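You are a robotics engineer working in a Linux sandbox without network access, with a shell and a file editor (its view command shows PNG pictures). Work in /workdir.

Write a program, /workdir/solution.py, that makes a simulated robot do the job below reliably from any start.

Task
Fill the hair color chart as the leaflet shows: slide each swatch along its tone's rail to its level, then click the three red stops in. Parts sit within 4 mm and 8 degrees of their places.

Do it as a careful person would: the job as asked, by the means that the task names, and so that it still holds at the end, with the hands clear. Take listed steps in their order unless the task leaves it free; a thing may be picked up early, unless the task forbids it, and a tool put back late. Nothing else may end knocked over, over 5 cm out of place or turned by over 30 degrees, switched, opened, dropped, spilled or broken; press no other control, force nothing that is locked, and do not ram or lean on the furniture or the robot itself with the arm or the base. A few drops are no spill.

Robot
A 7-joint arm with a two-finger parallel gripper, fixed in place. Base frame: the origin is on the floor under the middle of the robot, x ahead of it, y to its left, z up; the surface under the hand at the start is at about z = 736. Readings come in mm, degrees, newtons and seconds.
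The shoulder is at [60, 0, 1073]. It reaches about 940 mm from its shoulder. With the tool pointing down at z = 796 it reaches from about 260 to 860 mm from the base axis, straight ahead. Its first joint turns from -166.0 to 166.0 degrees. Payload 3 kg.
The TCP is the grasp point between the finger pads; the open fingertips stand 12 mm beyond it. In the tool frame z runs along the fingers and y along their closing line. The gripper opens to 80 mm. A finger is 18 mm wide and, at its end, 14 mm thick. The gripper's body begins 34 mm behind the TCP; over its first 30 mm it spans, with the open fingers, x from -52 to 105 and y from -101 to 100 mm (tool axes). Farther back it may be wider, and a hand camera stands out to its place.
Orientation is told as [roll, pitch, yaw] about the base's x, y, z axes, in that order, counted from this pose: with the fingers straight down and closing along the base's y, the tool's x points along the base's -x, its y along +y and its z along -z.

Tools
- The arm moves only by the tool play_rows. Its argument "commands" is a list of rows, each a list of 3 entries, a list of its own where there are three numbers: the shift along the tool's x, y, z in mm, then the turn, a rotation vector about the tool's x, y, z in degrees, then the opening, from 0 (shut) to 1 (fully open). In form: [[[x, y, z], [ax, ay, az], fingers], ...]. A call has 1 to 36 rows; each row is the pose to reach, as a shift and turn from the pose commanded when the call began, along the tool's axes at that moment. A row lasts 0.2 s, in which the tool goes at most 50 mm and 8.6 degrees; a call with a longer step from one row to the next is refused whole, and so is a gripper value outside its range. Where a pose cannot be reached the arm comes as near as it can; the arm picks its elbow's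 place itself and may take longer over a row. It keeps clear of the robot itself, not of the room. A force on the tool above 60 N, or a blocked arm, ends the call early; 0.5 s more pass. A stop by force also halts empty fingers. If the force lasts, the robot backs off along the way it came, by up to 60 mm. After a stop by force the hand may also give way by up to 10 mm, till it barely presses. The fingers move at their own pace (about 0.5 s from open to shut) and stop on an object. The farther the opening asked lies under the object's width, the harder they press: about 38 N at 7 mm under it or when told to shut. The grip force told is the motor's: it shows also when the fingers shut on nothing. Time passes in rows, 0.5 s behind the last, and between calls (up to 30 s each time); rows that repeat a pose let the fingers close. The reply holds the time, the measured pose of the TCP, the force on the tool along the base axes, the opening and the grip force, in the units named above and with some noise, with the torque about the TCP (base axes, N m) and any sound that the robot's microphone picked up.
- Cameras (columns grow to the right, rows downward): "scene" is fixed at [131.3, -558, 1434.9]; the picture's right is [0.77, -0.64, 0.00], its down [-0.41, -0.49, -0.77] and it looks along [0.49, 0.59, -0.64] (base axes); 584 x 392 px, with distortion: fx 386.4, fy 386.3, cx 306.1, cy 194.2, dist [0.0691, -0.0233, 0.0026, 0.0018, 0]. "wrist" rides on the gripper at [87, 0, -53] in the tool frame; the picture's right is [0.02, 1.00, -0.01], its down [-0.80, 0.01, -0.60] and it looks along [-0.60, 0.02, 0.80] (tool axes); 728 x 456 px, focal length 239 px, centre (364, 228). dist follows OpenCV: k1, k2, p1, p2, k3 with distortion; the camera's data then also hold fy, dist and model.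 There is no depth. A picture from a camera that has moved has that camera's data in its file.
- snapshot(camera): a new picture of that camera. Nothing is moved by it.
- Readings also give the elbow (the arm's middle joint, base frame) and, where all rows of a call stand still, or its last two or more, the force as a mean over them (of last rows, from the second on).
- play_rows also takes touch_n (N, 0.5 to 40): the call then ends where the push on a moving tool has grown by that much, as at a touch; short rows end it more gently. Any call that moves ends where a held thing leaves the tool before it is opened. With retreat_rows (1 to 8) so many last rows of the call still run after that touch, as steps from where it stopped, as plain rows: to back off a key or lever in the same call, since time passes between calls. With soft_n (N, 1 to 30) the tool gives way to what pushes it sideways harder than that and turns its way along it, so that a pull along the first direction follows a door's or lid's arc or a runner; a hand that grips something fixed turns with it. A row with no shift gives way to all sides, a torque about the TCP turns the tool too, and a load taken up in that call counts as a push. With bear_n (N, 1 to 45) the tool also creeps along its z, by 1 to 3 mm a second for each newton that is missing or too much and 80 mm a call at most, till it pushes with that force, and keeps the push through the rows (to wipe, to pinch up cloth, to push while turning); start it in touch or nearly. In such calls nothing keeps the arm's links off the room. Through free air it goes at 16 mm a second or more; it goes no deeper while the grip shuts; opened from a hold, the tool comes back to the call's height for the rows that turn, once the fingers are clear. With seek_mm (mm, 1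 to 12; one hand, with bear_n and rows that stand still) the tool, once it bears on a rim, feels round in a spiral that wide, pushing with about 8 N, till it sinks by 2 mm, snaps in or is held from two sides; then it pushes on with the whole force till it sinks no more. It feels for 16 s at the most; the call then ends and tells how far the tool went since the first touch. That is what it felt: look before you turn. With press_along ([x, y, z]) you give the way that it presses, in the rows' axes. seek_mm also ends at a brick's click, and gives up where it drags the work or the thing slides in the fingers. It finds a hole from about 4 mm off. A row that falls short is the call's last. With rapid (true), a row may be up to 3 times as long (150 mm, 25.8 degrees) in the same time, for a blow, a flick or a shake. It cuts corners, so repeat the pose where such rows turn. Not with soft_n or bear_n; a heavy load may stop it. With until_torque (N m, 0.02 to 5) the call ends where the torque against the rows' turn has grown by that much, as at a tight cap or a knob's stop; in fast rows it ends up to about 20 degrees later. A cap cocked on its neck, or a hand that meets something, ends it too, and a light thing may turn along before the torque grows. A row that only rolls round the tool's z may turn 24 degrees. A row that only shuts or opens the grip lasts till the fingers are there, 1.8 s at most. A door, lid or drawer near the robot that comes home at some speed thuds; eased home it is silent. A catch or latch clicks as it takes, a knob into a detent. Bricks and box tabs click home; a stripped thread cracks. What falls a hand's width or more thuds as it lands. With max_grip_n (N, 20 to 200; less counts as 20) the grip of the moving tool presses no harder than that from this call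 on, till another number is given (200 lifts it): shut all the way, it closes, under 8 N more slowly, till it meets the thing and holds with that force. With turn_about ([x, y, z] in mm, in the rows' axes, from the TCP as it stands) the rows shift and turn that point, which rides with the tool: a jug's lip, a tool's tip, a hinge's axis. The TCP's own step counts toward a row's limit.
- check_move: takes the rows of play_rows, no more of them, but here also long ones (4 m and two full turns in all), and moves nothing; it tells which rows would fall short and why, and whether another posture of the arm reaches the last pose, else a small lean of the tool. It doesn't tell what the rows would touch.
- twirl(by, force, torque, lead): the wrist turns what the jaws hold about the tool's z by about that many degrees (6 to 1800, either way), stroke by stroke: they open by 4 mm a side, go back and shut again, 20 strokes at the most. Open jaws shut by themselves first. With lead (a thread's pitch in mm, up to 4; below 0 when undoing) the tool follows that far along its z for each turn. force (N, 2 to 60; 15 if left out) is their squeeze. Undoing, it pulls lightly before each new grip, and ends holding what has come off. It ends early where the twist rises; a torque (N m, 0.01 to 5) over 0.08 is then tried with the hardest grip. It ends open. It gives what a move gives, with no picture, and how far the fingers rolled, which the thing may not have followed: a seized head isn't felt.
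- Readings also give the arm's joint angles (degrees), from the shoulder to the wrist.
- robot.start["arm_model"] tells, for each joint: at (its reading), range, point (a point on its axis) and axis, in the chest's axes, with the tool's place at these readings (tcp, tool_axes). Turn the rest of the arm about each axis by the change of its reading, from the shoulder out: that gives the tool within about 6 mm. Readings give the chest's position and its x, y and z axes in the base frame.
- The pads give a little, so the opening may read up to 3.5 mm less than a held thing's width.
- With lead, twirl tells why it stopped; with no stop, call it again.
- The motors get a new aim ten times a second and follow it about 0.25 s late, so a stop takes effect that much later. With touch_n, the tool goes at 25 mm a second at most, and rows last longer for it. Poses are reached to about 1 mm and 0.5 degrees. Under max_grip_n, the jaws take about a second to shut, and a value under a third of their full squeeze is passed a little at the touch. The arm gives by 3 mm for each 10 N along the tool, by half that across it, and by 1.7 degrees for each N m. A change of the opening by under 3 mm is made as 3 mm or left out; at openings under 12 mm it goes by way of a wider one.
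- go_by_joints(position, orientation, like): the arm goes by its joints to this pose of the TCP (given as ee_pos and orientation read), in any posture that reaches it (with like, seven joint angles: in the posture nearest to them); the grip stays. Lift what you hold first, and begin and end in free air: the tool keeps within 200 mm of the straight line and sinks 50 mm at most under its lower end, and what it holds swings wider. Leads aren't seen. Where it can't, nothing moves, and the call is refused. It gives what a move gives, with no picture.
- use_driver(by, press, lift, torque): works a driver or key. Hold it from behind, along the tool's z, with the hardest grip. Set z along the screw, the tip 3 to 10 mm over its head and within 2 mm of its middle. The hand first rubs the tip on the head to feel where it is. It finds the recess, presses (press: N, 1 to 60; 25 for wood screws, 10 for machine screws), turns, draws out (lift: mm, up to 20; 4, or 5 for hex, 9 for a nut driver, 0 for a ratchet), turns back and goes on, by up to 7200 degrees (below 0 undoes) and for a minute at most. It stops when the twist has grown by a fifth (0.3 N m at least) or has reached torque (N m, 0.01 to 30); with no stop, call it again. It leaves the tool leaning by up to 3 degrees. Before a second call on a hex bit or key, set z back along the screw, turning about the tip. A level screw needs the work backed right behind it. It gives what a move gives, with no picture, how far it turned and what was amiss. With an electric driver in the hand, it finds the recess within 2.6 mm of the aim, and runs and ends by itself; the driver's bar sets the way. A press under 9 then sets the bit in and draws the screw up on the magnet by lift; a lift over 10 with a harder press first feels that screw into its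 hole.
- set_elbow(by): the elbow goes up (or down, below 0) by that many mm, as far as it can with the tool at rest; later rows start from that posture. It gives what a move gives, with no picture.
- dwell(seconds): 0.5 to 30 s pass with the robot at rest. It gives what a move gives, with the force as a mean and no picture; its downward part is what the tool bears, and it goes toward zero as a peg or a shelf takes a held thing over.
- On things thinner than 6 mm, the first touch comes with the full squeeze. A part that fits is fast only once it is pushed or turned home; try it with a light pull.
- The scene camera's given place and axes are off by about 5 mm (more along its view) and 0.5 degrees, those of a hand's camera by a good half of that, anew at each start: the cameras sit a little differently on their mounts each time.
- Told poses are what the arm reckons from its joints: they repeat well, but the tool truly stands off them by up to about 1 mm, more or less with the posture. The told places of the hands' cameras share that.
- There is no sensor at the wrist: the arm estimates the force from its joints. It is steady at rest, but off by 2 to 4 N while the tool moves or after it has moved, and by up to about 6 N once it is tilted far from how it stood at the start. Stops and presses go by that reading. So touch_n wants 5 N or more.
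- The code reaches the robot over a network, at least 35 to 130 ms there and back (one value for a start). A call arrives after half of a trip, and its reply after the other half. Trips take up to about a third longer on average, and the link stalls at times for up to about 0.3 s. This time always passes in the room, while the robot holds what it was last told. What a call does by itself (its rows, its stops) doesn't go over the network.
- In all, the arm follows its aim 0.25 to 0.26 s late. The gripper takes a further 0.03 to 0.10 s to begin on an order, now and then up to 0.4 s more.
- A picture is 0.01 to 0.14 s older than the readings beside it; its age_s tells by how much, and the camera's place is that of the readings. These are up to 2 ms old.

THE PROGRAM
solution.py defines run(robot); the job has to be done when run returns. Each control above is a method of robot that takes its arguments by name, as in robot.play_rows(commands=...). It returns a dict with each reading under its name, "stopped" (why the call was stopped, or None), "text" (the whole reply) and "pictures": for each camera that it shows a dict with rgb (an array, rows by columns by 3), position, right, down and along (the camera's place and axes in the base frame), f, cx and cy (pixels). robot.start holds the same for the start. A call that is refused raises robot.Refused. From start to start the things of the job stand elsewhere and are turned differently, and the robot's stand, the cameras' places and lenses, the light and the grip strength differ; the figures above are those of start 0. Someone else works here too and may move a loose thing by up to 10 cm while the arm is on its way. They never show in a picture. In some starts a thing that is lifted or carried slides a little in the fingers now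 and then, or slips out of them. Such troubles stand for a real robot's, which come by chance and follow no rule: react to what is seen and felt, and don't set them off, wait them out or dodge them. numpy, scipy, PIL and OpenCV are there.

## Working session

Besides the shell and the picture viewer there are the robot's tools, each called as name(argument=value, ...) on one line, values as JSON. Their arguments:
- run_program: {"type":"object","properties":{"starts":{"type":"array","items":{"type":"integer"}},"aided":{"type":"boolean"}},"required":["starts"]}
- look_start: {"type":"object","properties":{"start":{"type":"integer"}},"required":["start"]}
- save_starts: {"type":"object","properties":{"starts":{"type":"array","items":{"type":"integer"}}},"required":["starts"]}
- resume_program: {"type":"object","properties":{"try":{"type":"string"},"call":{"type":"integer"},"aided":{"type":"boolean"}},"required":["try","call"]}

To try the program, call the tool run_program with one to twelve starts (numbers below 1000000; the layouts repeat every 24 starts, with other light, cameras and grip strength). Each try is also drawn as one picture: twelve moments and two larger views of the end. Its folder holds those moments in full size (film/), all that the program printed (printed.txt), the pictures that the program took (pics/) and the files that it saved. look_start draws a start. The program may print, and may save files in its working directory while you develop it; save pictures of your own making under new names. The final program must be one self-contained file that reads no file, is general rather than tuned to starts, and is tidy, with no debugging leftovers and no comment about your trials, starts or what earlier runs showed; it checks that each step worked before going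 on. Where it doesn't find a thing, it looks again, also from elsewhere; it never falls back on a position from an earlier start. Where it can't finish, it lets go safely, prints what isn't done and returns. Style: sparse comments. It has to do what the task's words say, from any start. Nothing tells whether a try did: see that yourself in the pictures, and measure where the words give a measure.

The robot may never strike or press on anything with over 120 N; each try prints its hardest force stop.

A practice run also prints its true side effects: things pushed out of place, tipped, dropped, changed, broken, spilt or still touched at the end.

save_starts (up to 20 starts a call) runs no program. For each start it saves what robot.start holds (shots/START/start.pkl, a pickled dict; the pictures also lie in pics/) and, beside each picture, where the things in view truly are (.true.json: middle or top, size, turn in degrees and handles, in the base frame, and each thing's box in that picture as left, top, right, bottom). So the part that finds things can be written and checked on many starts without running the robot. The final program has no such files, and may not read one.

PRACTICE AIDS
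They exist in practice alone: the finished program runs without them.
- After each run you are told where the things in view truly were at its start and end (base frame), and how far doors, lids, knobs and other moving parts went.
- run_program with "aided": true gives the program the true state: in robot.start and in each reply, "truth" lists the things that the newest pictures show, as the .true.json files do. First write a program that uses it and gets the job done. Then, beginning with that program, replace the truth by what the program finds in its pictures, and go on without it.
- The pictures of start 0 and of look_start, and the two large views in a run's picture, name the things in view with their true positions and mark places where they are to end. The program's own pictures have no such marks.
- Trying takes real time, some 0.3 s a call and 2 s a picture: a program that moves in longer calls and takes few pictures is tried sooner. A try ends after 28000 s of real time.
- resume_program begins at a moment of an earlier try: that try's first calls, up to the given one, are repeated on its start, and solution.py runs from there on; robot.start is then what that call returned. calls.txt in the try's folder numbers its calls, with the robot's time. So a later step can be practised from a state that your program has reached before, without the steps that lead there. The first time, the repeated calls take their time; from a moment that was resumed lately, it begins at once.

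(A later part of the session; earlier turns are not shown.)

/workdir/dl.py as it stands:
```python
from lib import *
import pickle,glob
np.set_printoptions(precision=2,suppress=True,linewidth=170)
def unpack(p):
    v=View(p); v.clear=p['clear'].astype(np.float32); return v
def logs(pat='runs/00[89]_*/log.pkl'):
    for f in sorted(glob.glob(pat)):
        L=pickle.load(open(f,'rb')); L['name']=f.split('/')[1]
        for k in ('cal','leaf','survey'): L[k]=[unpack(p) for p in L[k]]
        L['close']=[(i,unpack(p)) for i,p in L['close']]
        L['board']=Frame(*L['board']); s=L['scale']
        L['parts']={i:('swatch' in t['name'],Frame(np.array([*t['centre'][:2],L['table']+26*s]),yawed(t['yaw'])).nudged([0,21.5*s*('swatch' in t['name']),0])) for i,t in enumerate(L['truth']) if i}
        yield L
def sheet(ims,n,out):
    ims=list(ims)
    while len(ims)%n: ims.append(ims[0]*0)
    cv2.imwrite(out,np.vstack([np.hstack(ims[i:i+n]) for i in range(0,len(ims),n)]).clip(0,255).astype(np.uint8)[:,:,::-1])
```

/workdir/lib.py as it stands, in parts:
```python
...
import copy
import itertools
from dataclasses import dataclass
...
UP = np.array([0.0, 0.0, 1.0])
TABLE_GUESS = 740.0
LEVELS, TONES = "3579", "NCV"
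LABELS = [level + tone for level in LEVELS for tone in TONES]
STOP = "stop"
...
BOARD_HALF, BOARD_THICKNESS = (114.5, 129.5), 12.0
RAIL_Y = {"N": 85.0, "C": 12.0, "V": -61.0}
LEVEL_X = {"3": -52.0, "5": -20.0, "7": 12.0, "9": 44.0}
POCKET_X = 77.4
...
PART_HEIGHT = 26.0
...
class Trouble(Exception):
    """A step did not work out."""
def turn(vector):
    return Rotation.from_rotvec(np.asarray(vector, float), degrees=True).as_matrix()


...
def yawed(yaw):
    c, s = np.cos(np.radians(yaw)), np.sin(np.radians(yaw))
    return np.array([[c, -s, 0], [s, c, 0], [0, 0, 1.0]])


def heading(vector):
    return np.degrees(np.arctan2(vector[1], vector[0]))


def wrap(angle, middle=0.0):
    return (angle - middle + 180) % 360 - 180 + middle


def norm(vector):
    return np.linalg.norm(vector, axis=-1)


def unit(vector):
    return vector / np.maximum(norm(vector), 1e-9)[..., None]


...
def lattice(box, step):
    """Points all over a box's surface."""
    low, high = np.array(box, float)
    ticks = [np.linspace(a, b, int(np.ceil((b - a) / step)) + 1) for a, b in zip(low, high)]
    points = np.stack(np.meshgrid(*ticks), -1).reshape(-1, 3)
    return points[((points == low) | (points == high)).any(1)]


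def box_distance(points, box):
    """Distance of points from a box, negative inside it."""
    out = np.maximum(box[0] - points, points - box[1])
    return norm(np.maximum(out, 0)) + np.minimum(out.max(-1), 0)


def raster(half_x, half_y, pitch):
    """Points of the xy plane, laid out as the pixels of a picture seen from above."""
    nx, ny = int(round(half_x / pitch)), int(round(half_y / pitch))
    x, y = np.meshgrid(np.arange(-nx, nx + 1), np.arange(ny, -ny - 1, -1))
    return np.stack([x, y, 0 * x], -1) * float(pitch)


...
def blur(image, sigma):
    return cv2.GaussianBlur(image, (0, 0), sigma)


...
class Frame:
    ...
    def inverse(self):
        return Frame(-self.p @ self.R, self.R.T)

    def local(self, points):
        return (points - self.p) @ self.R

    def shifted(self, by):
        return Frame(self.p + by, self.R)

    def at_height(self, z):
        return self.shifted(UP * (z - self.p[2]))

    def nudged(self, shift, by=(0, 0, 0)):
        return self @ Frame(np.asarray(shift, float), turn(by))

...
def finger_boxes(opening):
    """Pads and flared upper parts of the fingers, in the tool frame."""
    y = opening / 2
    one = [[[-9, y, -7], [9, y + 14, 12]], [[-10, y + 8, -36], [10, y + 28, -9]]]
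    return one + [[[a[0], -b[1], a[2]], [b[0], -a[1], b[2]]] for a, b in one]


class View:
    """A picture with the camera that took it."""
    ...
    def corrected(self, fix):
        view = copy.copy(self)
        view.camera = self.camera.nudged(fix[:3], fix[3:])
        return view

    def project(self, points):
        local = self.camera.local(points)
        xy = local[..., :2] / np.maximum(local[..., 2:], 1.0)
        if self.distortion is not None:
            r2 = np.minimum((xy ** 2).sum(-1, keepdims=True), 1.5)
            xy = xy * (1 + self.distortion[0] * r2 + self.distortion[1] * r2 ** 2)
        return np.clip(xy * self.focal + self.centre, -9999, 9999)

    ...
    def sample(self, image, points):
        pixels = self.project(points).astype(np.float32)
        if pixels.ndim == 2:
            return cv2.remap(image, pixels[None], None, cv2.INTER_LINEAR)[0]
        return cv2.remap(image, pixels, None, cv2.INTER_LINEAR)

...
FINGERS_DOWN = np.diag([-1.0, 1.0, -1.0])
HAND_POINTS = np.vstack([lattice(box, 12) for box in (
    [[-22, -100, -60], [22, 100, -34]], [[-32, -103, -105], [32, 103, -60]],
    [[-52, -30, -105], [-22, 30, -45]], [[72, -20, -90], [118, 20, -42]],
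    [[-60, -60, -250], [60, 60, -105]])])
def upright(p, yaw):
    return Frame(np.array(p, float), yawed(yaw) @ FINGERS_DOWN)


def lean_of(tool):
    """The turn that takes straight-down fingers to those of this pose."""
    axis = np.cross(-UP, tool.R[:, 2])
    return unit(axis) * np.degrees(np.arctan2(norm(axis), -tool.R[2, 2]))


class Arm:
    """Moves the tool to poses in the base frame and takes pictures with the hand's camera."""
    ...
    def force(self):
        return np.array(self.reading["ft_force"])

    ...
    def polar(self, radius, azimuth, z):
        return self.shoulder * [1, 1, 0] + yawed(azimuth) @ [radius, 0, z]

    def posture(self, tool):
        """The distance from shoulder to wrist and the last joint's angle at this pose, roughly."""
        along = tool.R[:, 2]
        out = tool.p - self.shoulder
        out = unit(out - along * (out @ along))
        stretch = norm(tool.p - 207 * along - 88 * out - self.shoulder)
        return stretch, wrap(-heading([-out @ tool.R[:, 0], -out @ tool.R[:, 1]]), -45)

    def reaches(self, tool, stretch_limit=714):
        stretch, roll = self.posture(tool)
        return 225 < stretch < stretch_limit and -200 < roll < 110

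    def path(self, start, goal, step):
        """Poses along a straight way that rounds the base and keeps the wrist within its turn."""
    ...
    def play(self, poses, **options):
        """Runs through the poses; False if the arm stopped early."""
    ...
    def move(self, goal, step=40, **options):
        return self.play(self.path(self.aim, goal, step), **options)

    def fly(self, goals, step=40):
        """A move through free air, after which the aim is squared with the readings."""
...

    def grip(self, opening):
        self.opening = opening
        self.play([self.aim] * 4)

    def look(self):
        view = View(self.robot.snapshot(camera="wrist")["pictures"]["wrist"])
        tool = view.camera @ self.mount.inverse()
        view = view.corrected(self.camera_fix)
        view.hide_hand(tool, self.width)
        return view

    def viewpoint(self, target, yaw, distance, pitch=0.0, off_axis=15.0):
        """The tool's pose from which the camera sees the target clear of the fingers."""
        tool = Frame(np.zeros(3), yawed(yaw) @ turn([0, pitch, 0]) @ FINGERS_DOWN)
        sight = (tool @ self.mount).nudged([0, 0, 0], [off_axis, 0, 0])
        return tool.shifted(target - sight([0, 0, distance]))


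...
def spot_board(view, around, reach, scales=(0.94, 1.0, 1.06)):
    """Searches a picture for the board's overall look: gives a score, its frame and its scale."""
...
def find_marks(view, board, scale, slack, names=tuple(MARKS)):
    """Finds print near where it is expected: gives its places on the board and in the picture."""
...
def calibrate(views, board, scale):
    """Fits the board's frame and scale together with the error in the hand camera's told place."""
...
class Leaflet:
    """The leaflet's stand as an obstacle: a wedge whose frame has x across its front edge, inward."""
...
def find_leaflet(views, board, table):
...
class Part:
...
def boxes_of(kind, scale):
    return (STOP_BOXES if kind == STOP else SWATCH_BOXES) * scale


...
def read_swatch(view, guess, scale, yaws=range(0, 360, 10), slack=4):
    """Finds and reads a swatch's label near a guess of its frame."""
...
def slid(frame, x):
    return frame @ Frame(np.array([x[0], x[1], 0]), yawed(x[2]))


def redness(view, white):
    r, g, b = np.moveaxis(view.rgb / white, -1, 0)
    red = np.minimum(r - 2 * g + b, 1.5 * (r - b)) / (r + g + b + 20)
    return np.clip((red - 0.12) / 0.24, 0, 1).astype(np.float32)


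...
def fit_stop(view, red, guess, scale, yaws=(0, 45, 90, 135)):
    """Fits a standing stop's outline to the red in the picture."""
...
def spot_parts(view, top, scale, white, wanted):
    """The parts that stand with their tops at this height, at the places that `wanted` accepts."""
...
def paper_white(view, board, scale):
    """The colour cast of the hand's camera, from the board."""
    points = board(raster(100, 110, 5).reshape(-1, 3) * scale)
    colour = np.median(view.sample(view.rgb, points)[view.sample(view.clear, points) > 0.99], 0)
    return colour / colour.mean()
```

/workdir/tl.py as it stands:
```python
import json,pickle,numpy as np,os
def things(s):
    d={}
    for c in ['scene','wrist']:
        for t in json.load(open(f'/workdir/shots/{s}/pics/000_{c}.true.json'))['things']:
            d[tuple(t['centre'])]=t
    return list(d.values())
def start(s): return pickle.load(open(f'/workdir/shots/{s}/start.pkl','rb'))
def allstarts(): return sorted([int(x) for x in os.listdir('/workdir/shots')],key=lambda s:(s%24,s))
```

View /workdir/v/a.png

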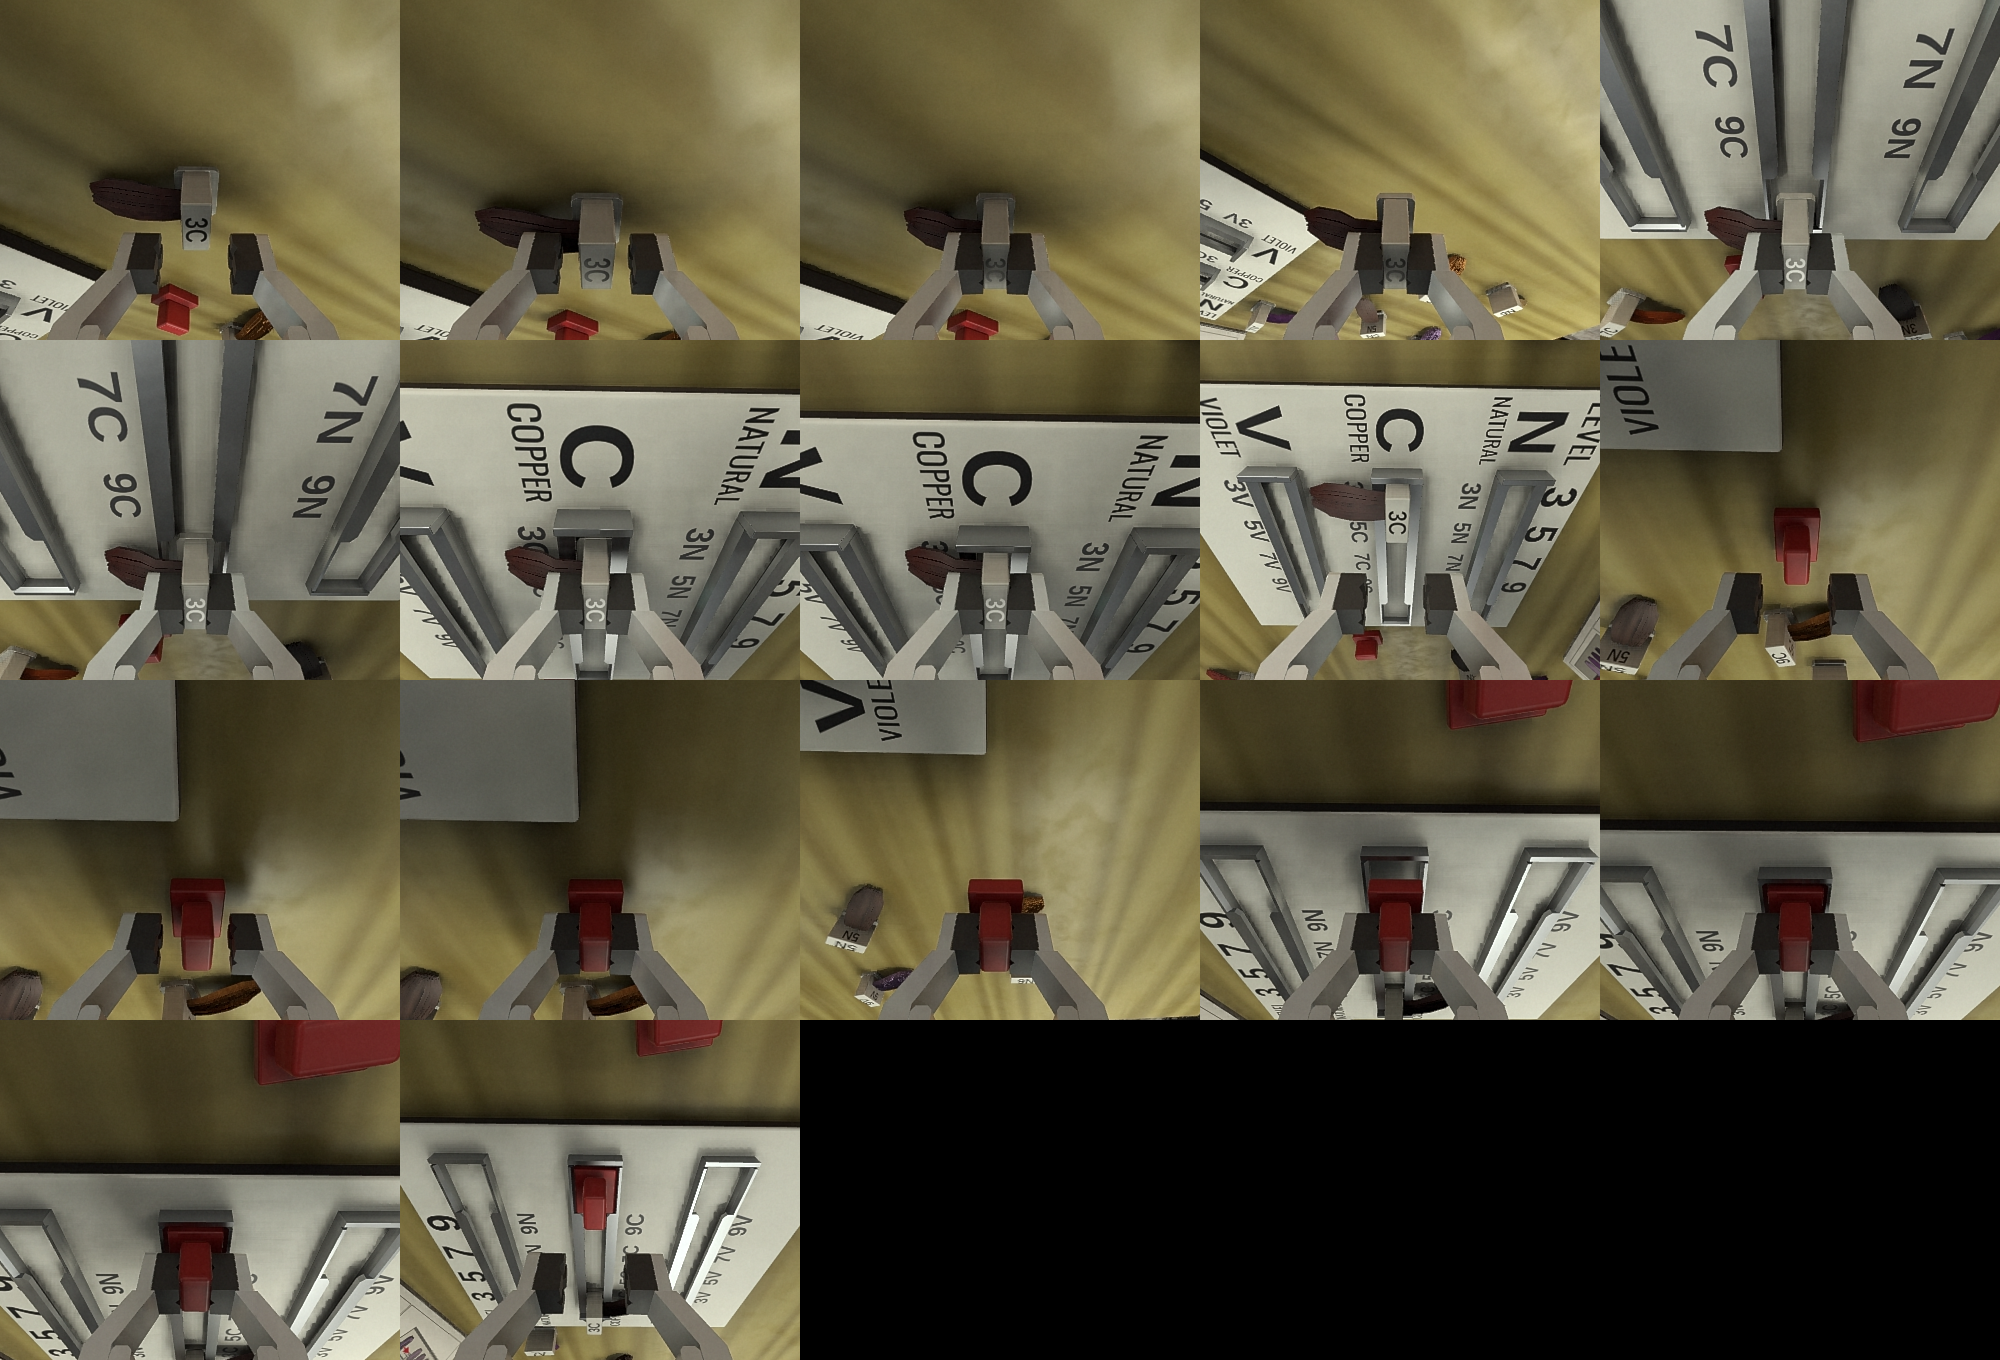

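```bash
cd /workdir && python - <<'E'
s=open('src/30_arm.py').read()
s=s.replace('''    def grip(self, opening):
        self.opening = opening
        self.play([self.aim] * 4)
''','''    def feel(self, goal, force=7, step=5):
        """A straight move that ends at a touch; True if it met nothing."""
        start = self.aim
        arrived = self.move(goal, step, touch_n=force)
        if not arrived:
            way = unit(goal.p - start.p)
            self.aim = Frame(start.p + way * ((self.tool.p - start.p) @ way), goal.R)
        return arrived

    def grip(self, opening):
        self.opening = opening
        self.play([self.aim] * 5)
''')
open('src/30_arm.py','w').write(s)
E
cat > src/60_bench.py <<'E'
@dataclass
class Grasp:
    """A way to hold a part: the tool's pose in the part's frame and the part's width there."""
    hold: Frame
    width: float
    opening: float
    cost: float = 0.0


def grasp_at(site, floor, width, yaw, tilt=0.0, room=15.0, cost=0.0):
    """The grasp at a site of a standing part whose fingertips reach down to the floor height."""
    tips = 12 * np.cos(np.radians(tilt)) + 9 * abs(np.sin(np.radians(tilt)))
    hold = Frame(np.array([*site, floor + tips]), yawed(yaw) @ turn([0, tilt, 0]) @ FINGERS_DOWN)
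    return Grasp(hold, width, width + room, cost)


def fitting_grasps(kind, scale):
    """Upright grasps across a part's thin side, with which it can be put into a rail."""
    floor = -18 * scale + 3 if kind == STOP else -13.5 * scale + 2.5
    return [grasp_at((0, 0), floor, 12.3 * scale, yaw, room=room) for room in (15, 7) for yaw in (180, 0)]


def moving_grasps(kind, scale):
    """All grasps with which a standing part can be taken elsewhere, the plainest first."""
    thin_floor, wide_floor, length = (-15, -15, 24) if kind == STOP else (-11, -19, 31.5)
    sites = [((x, 0), thin_floor, 12.3, 0, 2 * abs(x)) for x in (0, -7, 7)]
    sites.append(((0, 0), wide_floor, length, 90, 5))
    if kind != STOP:
        sites.append(((0, -27), -23.5, 24, 90, 70))
    grasps = [grasp_at(np.multiply(site, scale), floor * scale, width * scale, yaw + side + skew, tilt,
                       room + abs(skew) / 2, cost + abs(tilt) + 1.5 * abs(skew) + 2 * (15 - room))
              for site, floor, width, yaw, cost in sites for side in (0, 180) for room in (15, 7)
              for skew in (0, -10, 10, -20, 20) for tilt in (0, -12, 12, -22, 22, 32, 42, 50)]
    return sorted(grasps, key=lambda grasp: grasp.cost)


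@lru_cache(maxsize=None)
def finger_points(opening):
    return np.vstack([lattice(box, 5) for box in finger_boxes(opening)])


class Bench:
    """What is known about the things on the table, and how the hand gets about and looks among them."""

    def __init__(self, arm):
        self.arm = arm
        self.loose, self.fitted = [], []
        self.leaflet = None

    @property
    def table(self):
        return self.board.p[2] - BOARD_THICKNESS * self.scale

    @property
    def top(self):
        return self.table + PART_HEIGHT * self.scale

    def seat(self, x, tone):
        """The frame of a part that stands in a rail."""
        return self.board.nudged(np.array([x, RAIL_Y[tone], PART_HEIGHT]) * self.scale)

    def board_guesses(self):
        arm = self.arm
        middle = np.array([560, 220, TABLE_GUESS + BOARD_THICKNESS])
        yield spot_board(View(arm.robot.start["pictures"]["scene"]), middle, 420)[1].p
        for azimuth in (0, 25, 50, -25, 75):
            yield arm.polar(600, azimuth, middle[2])

    def measure_board(self):
        arm = self.arm
        for guess in self.board_guesses():
            arm.fly([arm.viewpoint(guess, arm.azimuth(guess), 290, 15)])
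            views = [arm.look()]
            score, board, scale = spot_board(views[0], guess, 200)
            if score < 0.7:
                continue
            azimuth = arm.azimuth(board.p)
            for yaw, distance, pitch in ((0, 190, 35), (-70, 190, 5), (0, 210, -22), (70, 190, 5), (140, 200, 0)):
                while pitch > 0 and not arm.reaches(arm.viewpoint(board.p, azimuth + yaw, distance, pitch), 690):
                    pitch -= 3
                arm.fly([arm.viewpoint(board.p, azimuth + yaw, distance, pitch)])
                views.append(arm.look())
            with suppress(Trouble):
                arm.camera_fix, self.board, self.scale = calibrate(views, board, scale)
                self.white = paper_white(views[0].corrected(arm.camera_fix), self.board, self.scale)
                return
        raise Trouble("the chart's board is not found")

    def measure_leaflet(self):
        arm, azimuth = self.arm, self.arm.azimuth(self.board.p)
        views = []
        for radius, spread in ((620, 14), (560, 8), (600, 22)):
            for side, height in ((spread, 170), (0, 290), (-spread, 170)):
                place = arm.polar(radius, azimuth + side, self.table + height)
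                arm.fly([Frame(place, yawed(azimuth) @ turn([0, -25, 0]) @ FINGERS_DOWN)])
                views.append(arm.look())
            with suppress(Trouble):
                self.leaflet = find_leaflet(views, self.board, self.table)
                return
        raise Trouble("the leaflet's stand is not found")

    def board_distance(self, points):
        box = np.array([[*np.negative(BOARD_HALF), -BOARD_THICKNESS], [*BOARD_HALF, 7]]) * self.scale
        return box_distance(self.board.local(points), box)

    def gap(self, points, ignored=None):
        """The least distance of the points from the things on the table."""
        gaps = [self.leaflet.distance(points).min()]
        low = points[points[:, 2] < self.top + 45]
        if len(low):
            gaps.append(self.board_distance(low).min())
            gaps += [box_distance(part.frame.local(low), box).min() for part in self.loose + self.fitted
                     if part is not ignored for box in boxes_of(part.kind, self.scale)]
        return min(gaps)

    def admits(self, tool, opening, margin, ignored=None):
        """Whether the hand can be at this pose; the fingers need a quarter of the margin."""
        if not self.arm.reaches(tool):
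            return False
        hand, fingers = tool(HAND_POINTS), tool(finger_points(round(opening)))
        return (hand[:, 2].min() > self.table + margin and fingers[:, 2].min() > self.table + 1.5
                and self.gap(fingers, ignored) > margin / 4 and self.gap(hand) > margin)

    def travel(self, goal):
        """Goes to a pose over the things on the table, drawing back from the leaflet if need be."""
        arm = self.arm
        ends = [pose.at_height(max(pose.p[2], self.top + 56)) for pose in (arm.aim, goal)]
        ways = []
        for back in (0, 60, 130, 220, 400):
            inner = [Frame(arm.polar(max(arm.radius(end.p) - back, min(arm.radius(end.p), 430)),
                                     arm.azimuth(end.p), end.p[2]), end.R) for end in ends]
            way = [ends[0], *(inner if back else []), ends[1]]
            poses = [pose for a, b in zip(way, way[1:]) for pose in arm.path(a, b, 20)]
            room = [min(self.leaflet.distance(pose(HAND_POINTS)).min(), 725 - arm.posture(pose)[0], 25)
                    for pose in ends + poses]
            ways.append((min(room), way))
            if min(room) > min(room[:2]) - 1:
                break
        return arm.fly(max(ways, key=lambda way: way[0])[1] + [goal])

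    def views_of(self, target, like, distance=125):
        """Pictures of a point from ever other sides, beginning with the hand turned as in `like`."""
        arm = self.arm
        yaw = heading(like.R[:, 1]) - 90
        poses = [arm.viewpoint(target, yaw + spin, distance, pitch, off_axis) for spin in range(0, 360, 30)
                 for pitch in (0, -20, 20, 40) for off_axis in (20, 0)]

        def sight(pose):
            return unit((pose @ arm.mount).p - target)

        def cost(pose):
            roll = abs(arm.posture(pose)[1] - arm.posture(like)[1])
            return roll / 2 + norm(lean_of(pose)) + 2 * max(np.degrees(np.arccos(sight(pose)[2])), 18)

        used = []
        for pose in sorted(poses, key=cost):
            if (all(sight(pose) @ other < 0.9 for other in used) and arm.reaches(pose, 705)
                    and self.admits(pose, arm.width, 15)):
                used.append(sight(pose))
                self.travel(pose)
                yield arm.look()

    def board_is_in_place(self, view):
        places, pixels = find_marks(view, self.board, self.scale, 4)
        misses = norm(view.project(self.board(places * self.scale)) - pixels)
        return len(misses) >= 2 and np.median(misses) < 2

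    def follow_board(self):
        """Finds the board anew, in case it was moved."""
        for view in itertools.islice(self.views_of(self.board.p, self.arm.aim, 220), 4):
            for search in (False, True):
                guess = spot_board(view, self.board.p, 130, [self.scale])[1] if search else self.board
                places, pixels = find_marks(view, guess, self.scale, 8)
                if len(places) < 4:
                    continue
                fit = least_squares(lambda x: (view.project(slid(guess, x)(places * self.scale)) - pixels).ravel(),
                                    np.zeros(3), loss="soft_l1", f_scale=0.5)
                if np.median(abs(fit.fun)) < 1:
                    moved = slid(guess, fit.x) @ self.board.inverse()
                    self.board = moved @ self.board
                    for part in self.fitted:
                        part.frame = moved @ part.frame
                    return
        raise Trouble("the board is not found again")

    def on_table(self, points):
        points = points - UP * (points[:, 2:] - self.table)
        return (self.board_distance(points) > 3) & (self.leaflet.distance(points) > 3)

    def note(self, found):
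        """Enters a part in the list of loose ones, in place of what was thought to be there."""
        def same(part):
            return (norm(part.frame.p - found.frame.p) < 18
                    or part.kind == found.kind != STOP and found.score > 0.89)

        self.loose = [part for part in self.loose if not same(part)] + [found]

    def take_stock(self, views):
        parts = [part for view in views
                 for part in spot_parts(view, self.top, self.scale, self.white, self.on_table)]
        for part in sorted(parts, key=lambda part: part.score):
            self.note(part)

    def survey(self, spin=0, height=150):
        """Looks over the whole table."""
        arm, views = self.arm, []
        arm.opening = 80
        for radius, sides in ((720, (-36, -12, 12, 36)), (560, (45, 15, -15, -45)), (400, (-40, 0, 40))):
            for azimuth in arm.azimuth(self.board.p) + np.array(sides):
                poses = (upright(arm.polar(radius - back, azimuth, self.table + height), azimuth + spin)
                         for back in range(0, 200, 20))
                for pose in itertools.islice((pose for pose in poses if self.admits(pose, 80, 25)), 1):
                    self.travel(pose)
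                    views.append(arm.look())
        self.take_stock(views)

    def recognize(self, view, kind, guess, slack=5):
        """The standing part near this frame, if there clearly is one."""
        if kind == STOP:
            part = fit_stop(view, redness(view, self.white), guess, self.scale)
            return part if part.score > 0.93 else None
        part = read_swatch(view, guess, self.scale, slack=slack)
        return part if part.score > 0.86 else None

    def examine(self, part, like):
        """Takes a close look at a part on the list; gives what is found there now."""
        for view in itertools.islice(self.views_of(part.frame.p, like), 3):
            found = self.recognize(view, part.kind, part.frame)
            if found:
                self.note(found)
                return found
        self.loose.remove(part)
        return None

    def look_around(self, place):
        self.arm.opening = 80
        self.take_stock(itertools.islice(self.views_of(place, self.arm.aim, 210), 2))

    def is_bare(self, view, frame):
        """Whether the table shows nothing but its grain around this place."""
        points = frame.at_height(self.table)(raster(40, 55, 1.0) - [0, 15, 0])
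        seen = np.log(view.sample(view.rgb, points) + 20)
        shown = cv2.erode(view.sample(view.clear, points), np.ones((15, 15))) > 0.99
        return shown.mean() > 0.7 and abs(blur(seen, 1.2) - blur(seen, 4))[shown].max() < 0.15


E
cat > src/70_job.py <<'E'
class Job:
    def __init__(self, robot):
        self.arm = Arm(robot)
        self.bench = Bench(self.arm)
        self.held = self.grasp = None
        self.to_do = [(label, label[1]) for label in LABELS] + [(STOP, tone) for tone in TONES]

    def rail_grasps(self, kind, tone):
        """The grasps with which the hand gets along the rail."""
        bench = self.bench
        seats = [bench.seat(x, tone) for x in (POCKET_X, LEVEL_X.get(kind[0], POCKET_X))]
        room = [(min(bench.leaflet.distance((seat @ grasp.hold)(HAND_POINTS)).min() for seat in seats), grasp)
                for grasp in fitting_grasps(kind, bench.scale)
                if all(self.arm.reaches(seat @ grasp.hold) for seat in seats)]
        if not room:
            raise Trouble("the rail is out of reach")
        enough = min(15, max(gap for gap, _ in room) - 1)
        return [grasp for gap, grasp in room if gap > enough]

    def choose_grasp(self, part, tone):
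        """Gives a grasp for the part, and whether it serves for the rail too."""
        bench = self.bench
        for grasp in self.rail_grasps(part.kind, tone):
            for spin in (0, 180) if part.kind == STOP else (0,):
                frame = part.frame.nudged([0, 0, 0], [0, 0, spin])
                tool = frame @ grasp.hold
                if self.arm.reaches(tool, 706) and bench.admits(tool, grasp.opening, 10, part):
                    part.frame = frame
                    return grasp, True
        for stretch, margin in ((700, 14), (708, 10), (714, 8), (714, 3)):
            for grasp in moving_grasps(part.kind, bench.scale):
                tool = part.frame @ grasp.hold
                if self.arm.reaches(tool, stretch) and bench.admits(tool, grasp.opening, margin, part):
                    return grasp, False
        return None, False

    def find(self, kind, tone):
        bench = self.bench
        surveys = [(0, 150), (60, 130), (-50, 170), (160, 130)]
        for _ in range(12):
            known = [part for part in bench.loose if part.kind == kind]
            if known:
                part = max(known, key=lambda part: part.score)
                grasp, _ = self.choose_grasp(part, tone)
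                found = bench.examine(part, part.frame @ grasp.hold if grasp else self.arm.aim)
                if found and found.kind == kind:
                    return found
                bench.look_around(part.frame.p)
            elif surveys:
                bench.survey(*surveys.pop(0))
        raise Trouble("it is not found")

    def check_grip(self):
        if not self.grasp.width - 5.5 < self.arm.width < self.grasp.width + 2.5:
            raise Trouble("the fingers don't hold it")

    def pick(self, part, grasp):
        arm, bench = self.arm, self.bench
        tool = part.frame @ grasp.hold
        above = tool.at_height(part.frame.p[2] + 22)
        arm.opening = grasp.opening
        bench.travel(above)
        if not arm.fly([above]):
            raise Trouble("the arm doesn't reach it")
        if not arm.feel(tool, 8, 4) and arm.tool.p[2] > tool.p[2] + 2.5:
            raise Trouble("the fingers met something on the way down")
        arm.grip(0)
        self.held, self.grasp = part, grasp
        bench.loose.remove(part)
        self.check_grip()
        arm.look()
        arm.move(arm.aim.shifted(30 * UP), 15)
        self.check_grip()

    def free_places(self, wanted):
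        """Frames on the table where the held part can be put down and taken with a wanted grasp."""
        arm, bench = self.arm, self.bench
        spots = [arm.polar(radius, arm.azimuth(bench.board.p) + side, bench.top)
                 for radius in range(420, 741, 40) for side in range(-48, 49, 4)]
        spots.sort(key=lambda spot: norm(spot - arm.aim.p))
        yaw = (arm.aim @ self.grasp.hold.inverse()).yaw
        body = np.vstack([lattice(box, 8) for box in boxes_of(self.held.kind, bench.scale)])
        for spot in spots:
            if bench.gap(spot[None] - 20 * UP) < 45:
                continue
            for spin in sorted(range(-180, 180, 20), key=abs):
                frame = Frame(spot, yawed(yaw + spin))
                if (bench.gap(frame(body)) > 30 and self.is_easy(frame, self.grasp)
                        and any(self.is_easy(frame, grasp) for grasp in wanted)):
                    yield frame
                    break

    def is_easy(self, frame, grasp):
        tools = [frame.nudged([0, 0, 0], [0, 0, spin]) @ grasp.hold for spin in (-15, 15)]
        return all(self.arm.reaches(tool, 690) and self.bench.admits(tool, grasp.opening, 15) for tool in tools)

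    def put_down(self, wanted):
        arm, bench = self.arm, self.bench
        for frame in itertools.islice(self.free_places(wanted), 12):
            tool = frame @ self.grasp.hold
            if not any(bench.is_bare(view, frame)
                       for view in itertools.islice(bench.views_of(frame.at_height(bench.table).p, tool, 160), 1)):
                continue
            bench.travel(tool.shifted(30 * UP))
            self.check_grip()
            if arm.feel(tool.shifted(6 * UP)):
                arm.feel(tool.shifted(-4 * UP), 5, 1.5)
                self.let_go()
                bench.note(Part(self.held.kind, frame, 1.0))
                self.held = None
                return
        raise Trouble("there is no room to put it down")

    def let_go(self):
        self.arm.grip(self.grasp.width + 9)
        self.arm.move(self.arm.aim.shifted(30 * UP), 15)

    def lower_into_pocket(self, tone):
        arm, bench = self.arm, self.bench
        bench.travel((bench.seat(POCKET_X, tone) @ self.grasp.hold).at_height(bench.top + 56))
        self.check_grip()
        if not bench.board_is_in_place(arm.look()):
            bench.follow_board()
        home = bench.seat(POCKET_X, tone) @ self.grasp.hold
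        bench.travel(home.shifted(12 * UP))
        for shift in (0, 2.5, -2.5, 5, -5):
            tool = home.shifted(shift * bench.board.R[:, 0])
            arm.fly([arm.aim.at_height(tool.p[2] + 11), tool.shifted(11 * UP)])
            arm.look()
            for _ in range(3):
                arm.feel(arm.aim.at_height(home.p[2] - 5), 6, 2)
                self.check_grip()
                if arm.tool.p[2] < home.p[2] + 2.8:
                    return
                arm.move(Frame(arm.tool.p, arm.aim.R))
        raise Trouble("it doesn't go into the pocket")

    def slide(self, label):
        arm, bench = self.arm, self.bench
        along = bench.board.R[:, 0]
        arm.move(arm.aim.at_height(arm.tool.p[2] + 0.3))
        end = (bench.seat(LEVEL_X[label[0]] - 0.5, label[1]) @ self.grasp.hold).at_height(arm.aim.p[2])
        for goal, step in ((arm.aim.shifted(-8 * along), 1.5), (end.shifted(4 * along), 5), (end, 1.5)):
            if not arm.feel(goal, 9, step):
                break
        arm.move(Frame(arm.tool.p, arm.aim.R))
        if (arm.tool.p - end.p) @ along > 3:
            raise Trouble("it jams in the rail")

    def click(self):
        arm = self.arm
        arm.sounds.clear()
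        rest = arm.force
        while not arm.sounds and arm.force[2] < 48 and arm.tool.p[2] - arm.aim.p[2] < 32:
            sideways = (arm.force - rest) * [1, 1, 0]
            if not arm.move(arm.aim.shifted(sideways / 6 - 2.5 * UP)):
                break
        arm.move(Frame(arm.tool.p, arm.aim.R), 5)
        if not arm.sounds:
            raise Trouble("it doesn't click")

    def fit(self, kind, tone):
        bench = self.bench
        for _ in range(4):
            part = self.find(kind, tone)
            grasp, direct = self.choose_grasp(part, tone)
            if not grasp:
                raise Trouble("the hand can't get at it")
            self.pick(part, grasp)
            if direct:
                break
            self.put_down(self.rail_grasps(kind, tone))
        self.lower_into_pocket(tone)
        if kind == STOP:
            self.click()
        else:
            self.slide(kind)
        self.let_go()
        self.held = None
        seat = bench.seat(LEVEL_X.get(kind[0], POCKET_X), tone)
        bench.fitted.append(Part(kind, seat))
        for view in itertools.islice(bench.views_of(seat.p, self.arm.aim), 3):
            found = bench.recognize(view, kind, seat)
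            if found:
                print('   seated', found.kind, round(found.score, 2), seat.local(found.frame.p).round(1), round(wrap(found.frame.yaw - seat.yaw), 1))
                break

    def work(self):
        self.bench.measure_board()
        self.bench.measure_leaflet()
        self.bench.survey()
        while self.to_do:
            self.fit(*self.to_do[0])
            self.to_do.pop(0)


def run(robot):
    job = Job(robot)
    try:
        job.work()
    except Trouble as trouble:
        print("Not done:", job.to_do, trouble)
        job.arm.look()
        job.arm.robot.snapshot(camera='scene')
E
sed -i 's/^import itertools$/import itertools\nfrom contextlib import suppress/' src/10_base.py
cat > src/debug.py <<'E'


# ---- development only
import time as _time, pickle as _pickle, traceback as _tb
np.set_printoptions(precision=1, suppress=True, linewidth=200)
_LOG = []
_calls = [0]
def _short(x):
    if isinstance(x, Part): return f"<{x.kind} {x.frame.p} {x.frame.yaw:.0f} s={x.score:.2f} up={x.frame.R[2].round(2).tolist()}>"
    if isinstance(x, Frame): return f"F{x.p}y{x.yaw:.0f}"
    if isinstance(x, Grasp): return f"G({x.hold.p} yaw{heading(x.hold.R[:,1])-90:.0f} lean{norm(lean_of(x.hold)):.0f} w{x.width:.0f} o{x.opening:.0f})"
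    if isinstance(x, (list, tuple)): return "[" + ",".join(_short(y) for y in x[:4]) + "]"
    if isinstance(x, float): return f"{x:.2f}"
    if isinstance(x, View): return "view"
    return str(x)[:80]
def _log(*a):
    _LOG.append(f"{_calls[0]:4d} " + " ".join(str(x) for x in a))
def _trace(cls, *names):
    for name in names:
        if not hasattr(cls, name): continue
        def make(f, name=name):
            def g(self, *a, **k):
                _log(">", name, *[_short(x) for x in a])
                try: r = f(self, *a, **k)
                except Trouble as e:
                    _log("!", name, e); raise
                if r is not None: _log("<", name, _short(r))
                return r
            return g
        setattr(cls, name, make(getattr(cls, name)))
_trace(Bench, *"measure_board measure_leaflet board_is_in_place follow_board survey recognize examine look_around is_bare find_fallen".split())
_trace(Job, *[n for n in vars(Job) if not n.startswith('_') and n not in "rail_grasps check_grip free_places is_easy work".split() and callable(vars(Job)[n])])
class _Robot:
    def __init__(s, r): s.r = r; s.start = r.start; s.Refused = r.Refused; s.truths = {0: r.start.get('truth')}; s.widths = {}; s.w = 80
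    def __getattr__(s, name):
        def f(**k):
            r = getattr(s.r, name)(**k); _calls[0] += 1
            if name == 'snapshot':
                s.truths[_calls[0]] = r.get('truth'); s.widths[_calls[0]] = s.w; _log("   snap", k['camera'])
            elif 'ee_pos' in r:
                s.w = r['gripper_width']
                c = k.get('commands', [[[0, 0, 0]]])
                _log("  ", name[:4], len(c), np.array(c[-1][0]), k.get('touch_n', ''), "->", r['ee_pos'], r['orientation'], "F", r['ft_force'], "w", r['gripper_width'], r.get('heard') or '', (r['stopped'] or '')[:60], 't', r['time'])
            return r
        return f
_run, _init, _jobs = run, Job.__init__, []
def _init2(self, robot): _init(self, robot); _jobs.append(self)
Job.__init__ = _init2
def run(robot):
    r = _Robot(robot); t0 = _time.time()
    try: _run(r)
    except Exception: print(_tb.format_exc()[-1500:])
    finally:
        open('log.txt', 'w').write("\n".join(_LOG) + "\n")
        b = _jobs[0].bench; a = _jobs[0].arm
        _pickle.dump(dict(truths=r.truths, widths=r.widths, fix=a.camera_fix, mount=(a.mount.p, a.mount.R), board=(b.board.p, b.board.R), scale=b.scale, white=b.white,
                          leaflet=(b.leaflet.frame.p, b.leaflet.frame.R, b.leaflet.half_width, b.leaflet.slope)), open('state.pkl', 'wb'))
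        print('calls', _calls[0], 'real', round(_time.time() - t0), 'troubles', [l for l in _LOG if ' ! fit' in l])
E
cat > build.sh <<'E'
#!/bin/bash
# ./build.sh [final]
cd /workdir
cat src/[0-9]*.py > lib.py
if [ "$1" = final ]; then cp lib.py solution.py; else cat lib.py src/debug.py $1 > solution.py; fi
python -c "import solution"
E
chmod +x build.sh; ./build.sh
cat > t5.py <<'E'
from dl import *
from tl import *
import time
leaf={}
for L in logs():
    leaf[int(L['name'].split('start')[1])]=find_leaflet(L['leaf'],L['board'],L['table'])
class R: pass
for s in range(24):
    r=R(); r.start=start(s); T=things(s)
    j=Job(r); b=j.bench
    b.scale=sc=T[0]['size'][1]/260; tz=T[0]['foot_top_z'][0]
    b.board=Frame(np.array([*T[0]['centre'][:2],tz+12*sc]),yawed(T[0]['yaw']))
    b.leaflet=leaf.get(s,Leaflet(Frame(np.array([3000.,0,0]),np.eye(3)),200,.5))
    b.loose=[Part('3N' if 'swatch' in t['name'] else STOP,Frame(np.array([*t['centre'][:2],tz+26*sc]),yawed(t['yaw'])).nudged([0,21.5*sc*('swatch' in t['name']),0])) for t in T[1:]]
    out=[];t0=time.time()
    for p in list(b.loose):
        g,d=j.choose_grasp(p,'N')
        if not d:
            out.append((round(j.arm.radius(p.frame.p)),g and (round(g.cost),round(norm(lean_of(g.hold))),round(g.width/sc),round(j.arm.posture(p.frame@g.hold)[0]))))
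    print(s,len(T),s in leaf,len(j.rail_grasps('3N','N')),out,round(time.time()-t0,1))
E
python t5.py
```

```text
0 16 False 2 [(840, (32, 32, 12, 698)), (429, (0, 0, 12, 356)), (811, (17, 12, 32, 698))] 0.1
1 16 False 2 [(521, (0, 0, 12, 445)), (731, (0, 0, 12, 651)), (424, (0, 0, 12, 351)), (585, (0, 0, 12, 507)), (359, (0, 0, 12, 289)), (878, (80, 50, 12, 713))] 0.2
2 16 True 4 [(829, (27, 22, 32, 698))] 0.1
3 16 False 4 [(805, (12, 12, 12, 690))] 0.1
4 16 True 2 [(401, (0, 0, 12, 331)), (861, (42, 42, 12, 692)), (628, (0, 0, 12, 551)), (809, (17, 12, 32, 695)), (770, (0, 0, 12, 690))] 0.1
5 16 True 4 [(821, (47, 32, 12, 693))] 0.1
6 16 False 4 [(832, (22, 22, 12, 690))] 0.1
7 16 True 2 [(877, (56, 42, 12, 700))] 0.1
8 16 False 2 [(833, (32, 32, 12, 699)), (777, (0, 0, 12, 695)), (558, (0, 0, 12, 479))] 0.1
9 16 False 4 [(832, (22, 22, 12, 693))] 0.1
10 16 True 4 [(874, (42, 42, 12, 708)), (833, (27, 22, 32, 693)), (838, (36, 22, 12, 699))] 0.1
11 16 False 4 [(830, (22, 22, 12, 689)), (835, (27, 22, 32, 698)), (816, (17, 12, 32, 700))] 0.1
12 16 False 2 [(743, (0, 0, 12, 662))] 0.1
13 16 False 4 [(827, (22, 22, 12, 685)), (829, (22, 22, 12, 687))] 0.1
14 16 False 4 [] 0.0
15 16 False 4 [(806, (12, 12, 12, 691)), (808, (12, 12, 12, 689))] 0.1
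16 16 True 4 [(705, (5, 0, 24, 624))] 0.1
17 16 False 2 [(856, (57, 42, 12, 697)), (397, (0, 0, 12, 325)), (794, (17, 12, 32, 677)), (875, (86, 42, 12, 699))] 0.1
18 16 True 2 [(543, (0, 0, 12, 467)), (523, (0, 0, 12, 448)), (348, (0, 0, 12, 281))] 0.1
19 16 True 4 [(882, (150, 50, 24, 686))] 0.5
20 16 False 4 [(805, (17, 12, 31, 695)), (837, (27, 22, 24, 698))] 0.1
21 16 False 2 [(828, (22, 22, 12, 687)), (781, (0, 0, 12, 699)), (872, (102, 32, 24, 694))] 0.1
22 16 True 4 [(805, (17, 12, 32, 696)), (832, (27, 22, 32, 695)), (830, (22, 22, 12, 687))] 0.1
23 16 True 4 [] 0.0
```

run_program(starts=[0,3,4], aided=true)

```text
start 0: the program ran to its end; ended at 464 s after 316 calls; force stops 0; side effects: swatchv is still touched; picture: runs/010_start0/film.png
truly, at the start (base frame, mm): color chart board middle [647.0, 99.0, 748.0], turned -99.0 degrees; hair swatch middle [718.0, -132.0, 749.0], turned -159.0 degrees; hair swatch middle [447.0, 210.0, 749.0], turned 36.0 degrees; hair swatch middle [830.0, 370.0, 749.0], turned 163.0 degrees; hair swatch middle [666.0, 353.0, 749.0], turned -40.0 degrees; hair swatch middle [372.0, -146.0, 749.0], turned -124.0 degrees; hair swatch middle [816.0, -233.0, 749.0], turned 115.0 degrees; hair swatch middle [589.0, -238.0, 749.0], turned -116.0 degrees; hair swatch middle [491.0, -112.0, 749.0], turned 36.0 degrees; hair swatch middle [744.0, 257.0, 749.0], turned 177.0 degrees; hair swatch middle [532.0, 479.0, 749.0], turned 171.0 degrees; hair swatch middle [538.0, 368.0, 749.0], turned -84.0 degrees; hair swatch middle [692.0, 477.0, 749.0], turned -80.0 degrees; rail stop middle [507.0, -366.0, 749.0], turned 83.0 degrees; rail stop middle [536.0, 281.0, 749.0], turned 82.0 degrees; rail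 stop middle [602.0, -55.0, 749.0], turned 0.0 degrees
truly, at the end (base frame, mm): color chart board middle [647.0, 99.0, 748.0], turned -99.0 degrees; hair swatch middle [717.0, 141.0, 761.0], turned -99.0 degrees; hair swatch middle [645.0, 152.0, 761.0], turned -99.0 degrees; hair swatch middle [573.0, 162.0, 761.0], turned -99.0 degrees; hair swatch middle [713.0, 109.0, 761.0], turned -99.0 degrees; hair swatch middle [641.0, 120.0, 761.0], turned -99.0 degrees; hair swatch middle [568.0, 131.0, 761.0], turned -99.0 degrees; hair swatch middle [708.0, 77.0, 761.0], turned -99.0 degrees; hair swatch middle [636.0, 88.0, 761.0], turned -99.0 degrees; hair swatch middle [563.0, 99.0, 761.0], turned -99.0 degrees; hair swatch middle [702.0, 46.0, 761.0], turned -99.0 degrees; hair swatch middle [630.0, 57.0, 761.0], turned -99.0 degrees; hair swatch middle [692.0, 477.0, 749.0], turned -80.0 degrees; rail stop middle [507.0, -366.0, 749.0], turned 83.0 degrees; rail stop middle [536.0, 281.0, 749.0], turned 82.0 degrees; rail stop middle [602.0, -55.0, 749.0], turned 0.0 degrees
   seated 3N 0.94 [ 0.3 -1.2  0. ] 0.6
   seated 3C 0.94 [ 0.2 -0.8  0. ] 0.1
   seated 3V 0.95 [-0.  -0.3  0. ] 0.5
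   seated 5N 0.95 [ 0.4 -0.   0. ] 0.4
   seated 5C 0.94 [-0.2  0.2  0. ] 0.2
   seated 5V 0.95 [-0.1 -0.4  0. ] 0.6
   seated 7N 0.96 [ 0.7 -0.1  0. ] -0.7
   seated 7C 0.95 [0.9 0.2 0. ] 0.3
   seated 7V 0.95 [-0.1 -1.   0. ] -0.6
   seated 9N 0.95 [-0.3 -1.   0. ] -0.1
   seated 9C 0.93 [-0.1 -1.2  0. ] 0.1
Not done: [('9V', 'V'), ('stop', 'N'), ('stop', 'C'), ('stop', 'V')] the fingers don't hold it
calls 316 real 479 troubles [" 314 ! fit the fingers don't hold it"]

start 3: the program ran to its end; ended at 103 s after 71 calls; force stops 0; side effects: swatchc is still touched; picture: runs/010_start3/film.png
truly, at the start (base frame, mm): color chart board middle [657.0, -56.0, 746.0], turned -95.0 degrees; hair swatch middle [626.0, 135.0, 747.0], turned -120.0 degrees; hair swatch middle [742.0, -241.0, 747.0], turned -70.0 degrees; hair swatch middle [687.0, -382.0, 747.0], turned -100.0 degrees; hair swatch middle [631.0, -464.0, 747.0], turned 146.0 degrees; hair swatch middle [471.0, -50.0, 747.0], turned 133.0 degrees; hair swatch middle [610.0, -295.0, 747.0], turned -126.0 degrees; hair swatch middle [432.0, 99.0, 747.0], turned -41.0 degrees; hair swatch middle [365.0, -301.0, 747.0], turned 1.0 degrees; hair swatch middle [784.0, 330.0, 747.0], turned 3.0 degrees; hair swatch middle [501.0, -256.0, 747.0], turned -83.0 degrees; hair swatch middle [563.0, 289.0, 747.0], turned 62.0 degrees; hair swatch middle [672.0, 203.0, 747.0], turned 61.0 degrees; rail stop middle [388.0, -125.0, 747.0], turned -143.0 degrees; rail stop middle [645.0, 362.0, 747.0], turned 1.0 degrees; rail stop middle [510.0, -335.0, 747.0], turned 3.0 degrees
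truly, at the end (base frame, mm): color chart board middle [657.0, -56.0, 746.0], turned -95.0 degrees; hair swatch middle [731.0, -6.0, 760.0], turned -95.0 degrees; hair swatch middle [742.0, -241.0, 747.0], turned -70.0 degrees; hair swatch middle [687.0, -382.0, 747.0], turned -100.0 degrees; hair swatch middle [631.0, -464.0, 747.0], turned 146.0 degrees; hair swatch middle [471.0, -50.0, 747.0], turned 133.0 degrees; hair swatch middle [610.0, -295.0, 747.0], turned -126.0 degrees; hair swatch middle [432.0, 99.0, 747.0], turned -41.0 degrees; hair swatch middle [365.0, -301.0, 747.0], turned 1.0 degrees; hair swatch middle [784.0, 330.0, 747.0], turned 3.0 degrees; hair swatch middle [501.0, -256.0, 747.0], turned -83.0 degrees; hair swatch middle [563.0, 289.0, 747.0], turned 62.0 degrees; hair swatch middle [672.0, 203.0, 747.0], turned 61.0 degrees; rail stop middle [388.0, -125.0, 747.0], turned -143.0 degrees; rail stop middle [645.0, 362.0, 747.0], turned 1.0 degrees; rail stop middle [510.0, -335.0, 747.0], turned 3.0 degrees
   seated 3N 0.96 [0.4 0.1 0. ] 0.1
Not done: [('3C', 'C'), ('3V', 'V'), ('5N', 'N'), ('5C', 'C'), ('5V', 'V'), ('7N', 'N'), ('7C', 'C'), ('7V', 'V'), ('9N', 'N'), ('9C', 'C'), ('9V', 'V'), ('stop', 'N'), ('stop', 'C'), ('stop', 'V')] the fingers don't hold it
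calls 71 real 101 troubles ["  69 ! fit the fingers don't hold it"]

start 4: the program ran to its end; ended at 452 s after 300 calls; force stops 0; side effects: swatchn is still touched; picture: runs/010_start4/film.png
truly, at the start (base frame, mm): color chart board middle [700.0, 146.0, 744.0], turned -101.0 degrees; hair swatch middle [591.0, -99.0, 745.0], turned -86.0 degrees; hair swatch middle [592.0, -238.0, 745.0], turned -21.0 degrees; hair swatch middle [428.0, 278.0, 745.0], turned 45.0 degrees; hair swatch middle [406.0, -221.0, 745.0], turned -4.0 degrees; hair swatch middle [690.0, 452.0, 745.0], turned 116.0 degrees; hair swatch middle [789.0, 464.0, 745.0], turned 43.0 degrees; hair swatch middle [646.0, 325.0, 745.0], turned 20.0 degrees; hair swatch middle [477.0, 11.0, 745.0], turned 9.0 degrees; hair swatch middle [693.0, -89.0, 745.0], turned 26.0 degrees; hair swatch middle [780.0, 324.0, 745.0], turned -80.0 degrees; hair swatch middle [636.0, -328.0, 745.0], turned 170.0 degrees; hair swatch middle [799.0, 275.0, 745.0], turned 86.0 degrees; rail stop middle [390.0, 1.0, 745.0], turned -29.0 degrees; rail stop middle [693.0, 355.0, 745.0], turned -175.0 degrees; rail stop middle [779.0, -128.0, 745.0], turned 87.0 degrees
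truly, at the end (base frame, mm): color chart board middle [700.0, 146.0, 744.0], turned -101.0 degrees; hair swatch middle [632.0, 209.0, 756.0], turned -101.0 degrees; hair swatch middle [780.0, 323.0, 745.0], turned -80.0 degrees; hair swatch middle [799.0, 275.0, 745.0], turned 86.0 degrees; rail stop middle [390.0, 1.0, 745.0], turned -29.0 degrees; rail stop middle [693.0, 355.0, 745.0], turned -175.0 degrees; rail stop middle [779.0, -128.0, 745.0], turned 87.0 degrees; color chart leaflet middle [975.0, 199.0, 872.0], turned -93.0 degrees
   seated 3N 0.95 [-0.2  0.2  0. ] 0.4
   seated 3C 0.95 [0.  0.6 0. ] 0.3
   seated 3V 0.96 [ 0.4 -0.8  0. ] 0.2
   seated 5N 0.95 [0.1 0.7 0. ] 0.7
   seated 5C 0.95 [ 0.3 -0.6  0. ] -0.3
   seated 5V 0.95 [0.4 0.1 0. ] 0.4
   seated 7N 0.96 [0.5 0.  0. ] -0.5
   seated 7C 0.96 [-0.  -0.6  0. ] -0.1
   seated 7V 0.95 [0.1 0.  0. ] -1.1
Not done: [('9N', 'N'), ('9C', 'C'), ('9V', 'V'), ('stop', 'N'), ('stop', 'C'), ('stop', 'V')] the fingers don't hold it
calls 300 real 451 troubles [" 298 ! fit the fingers don't hold it"]
```

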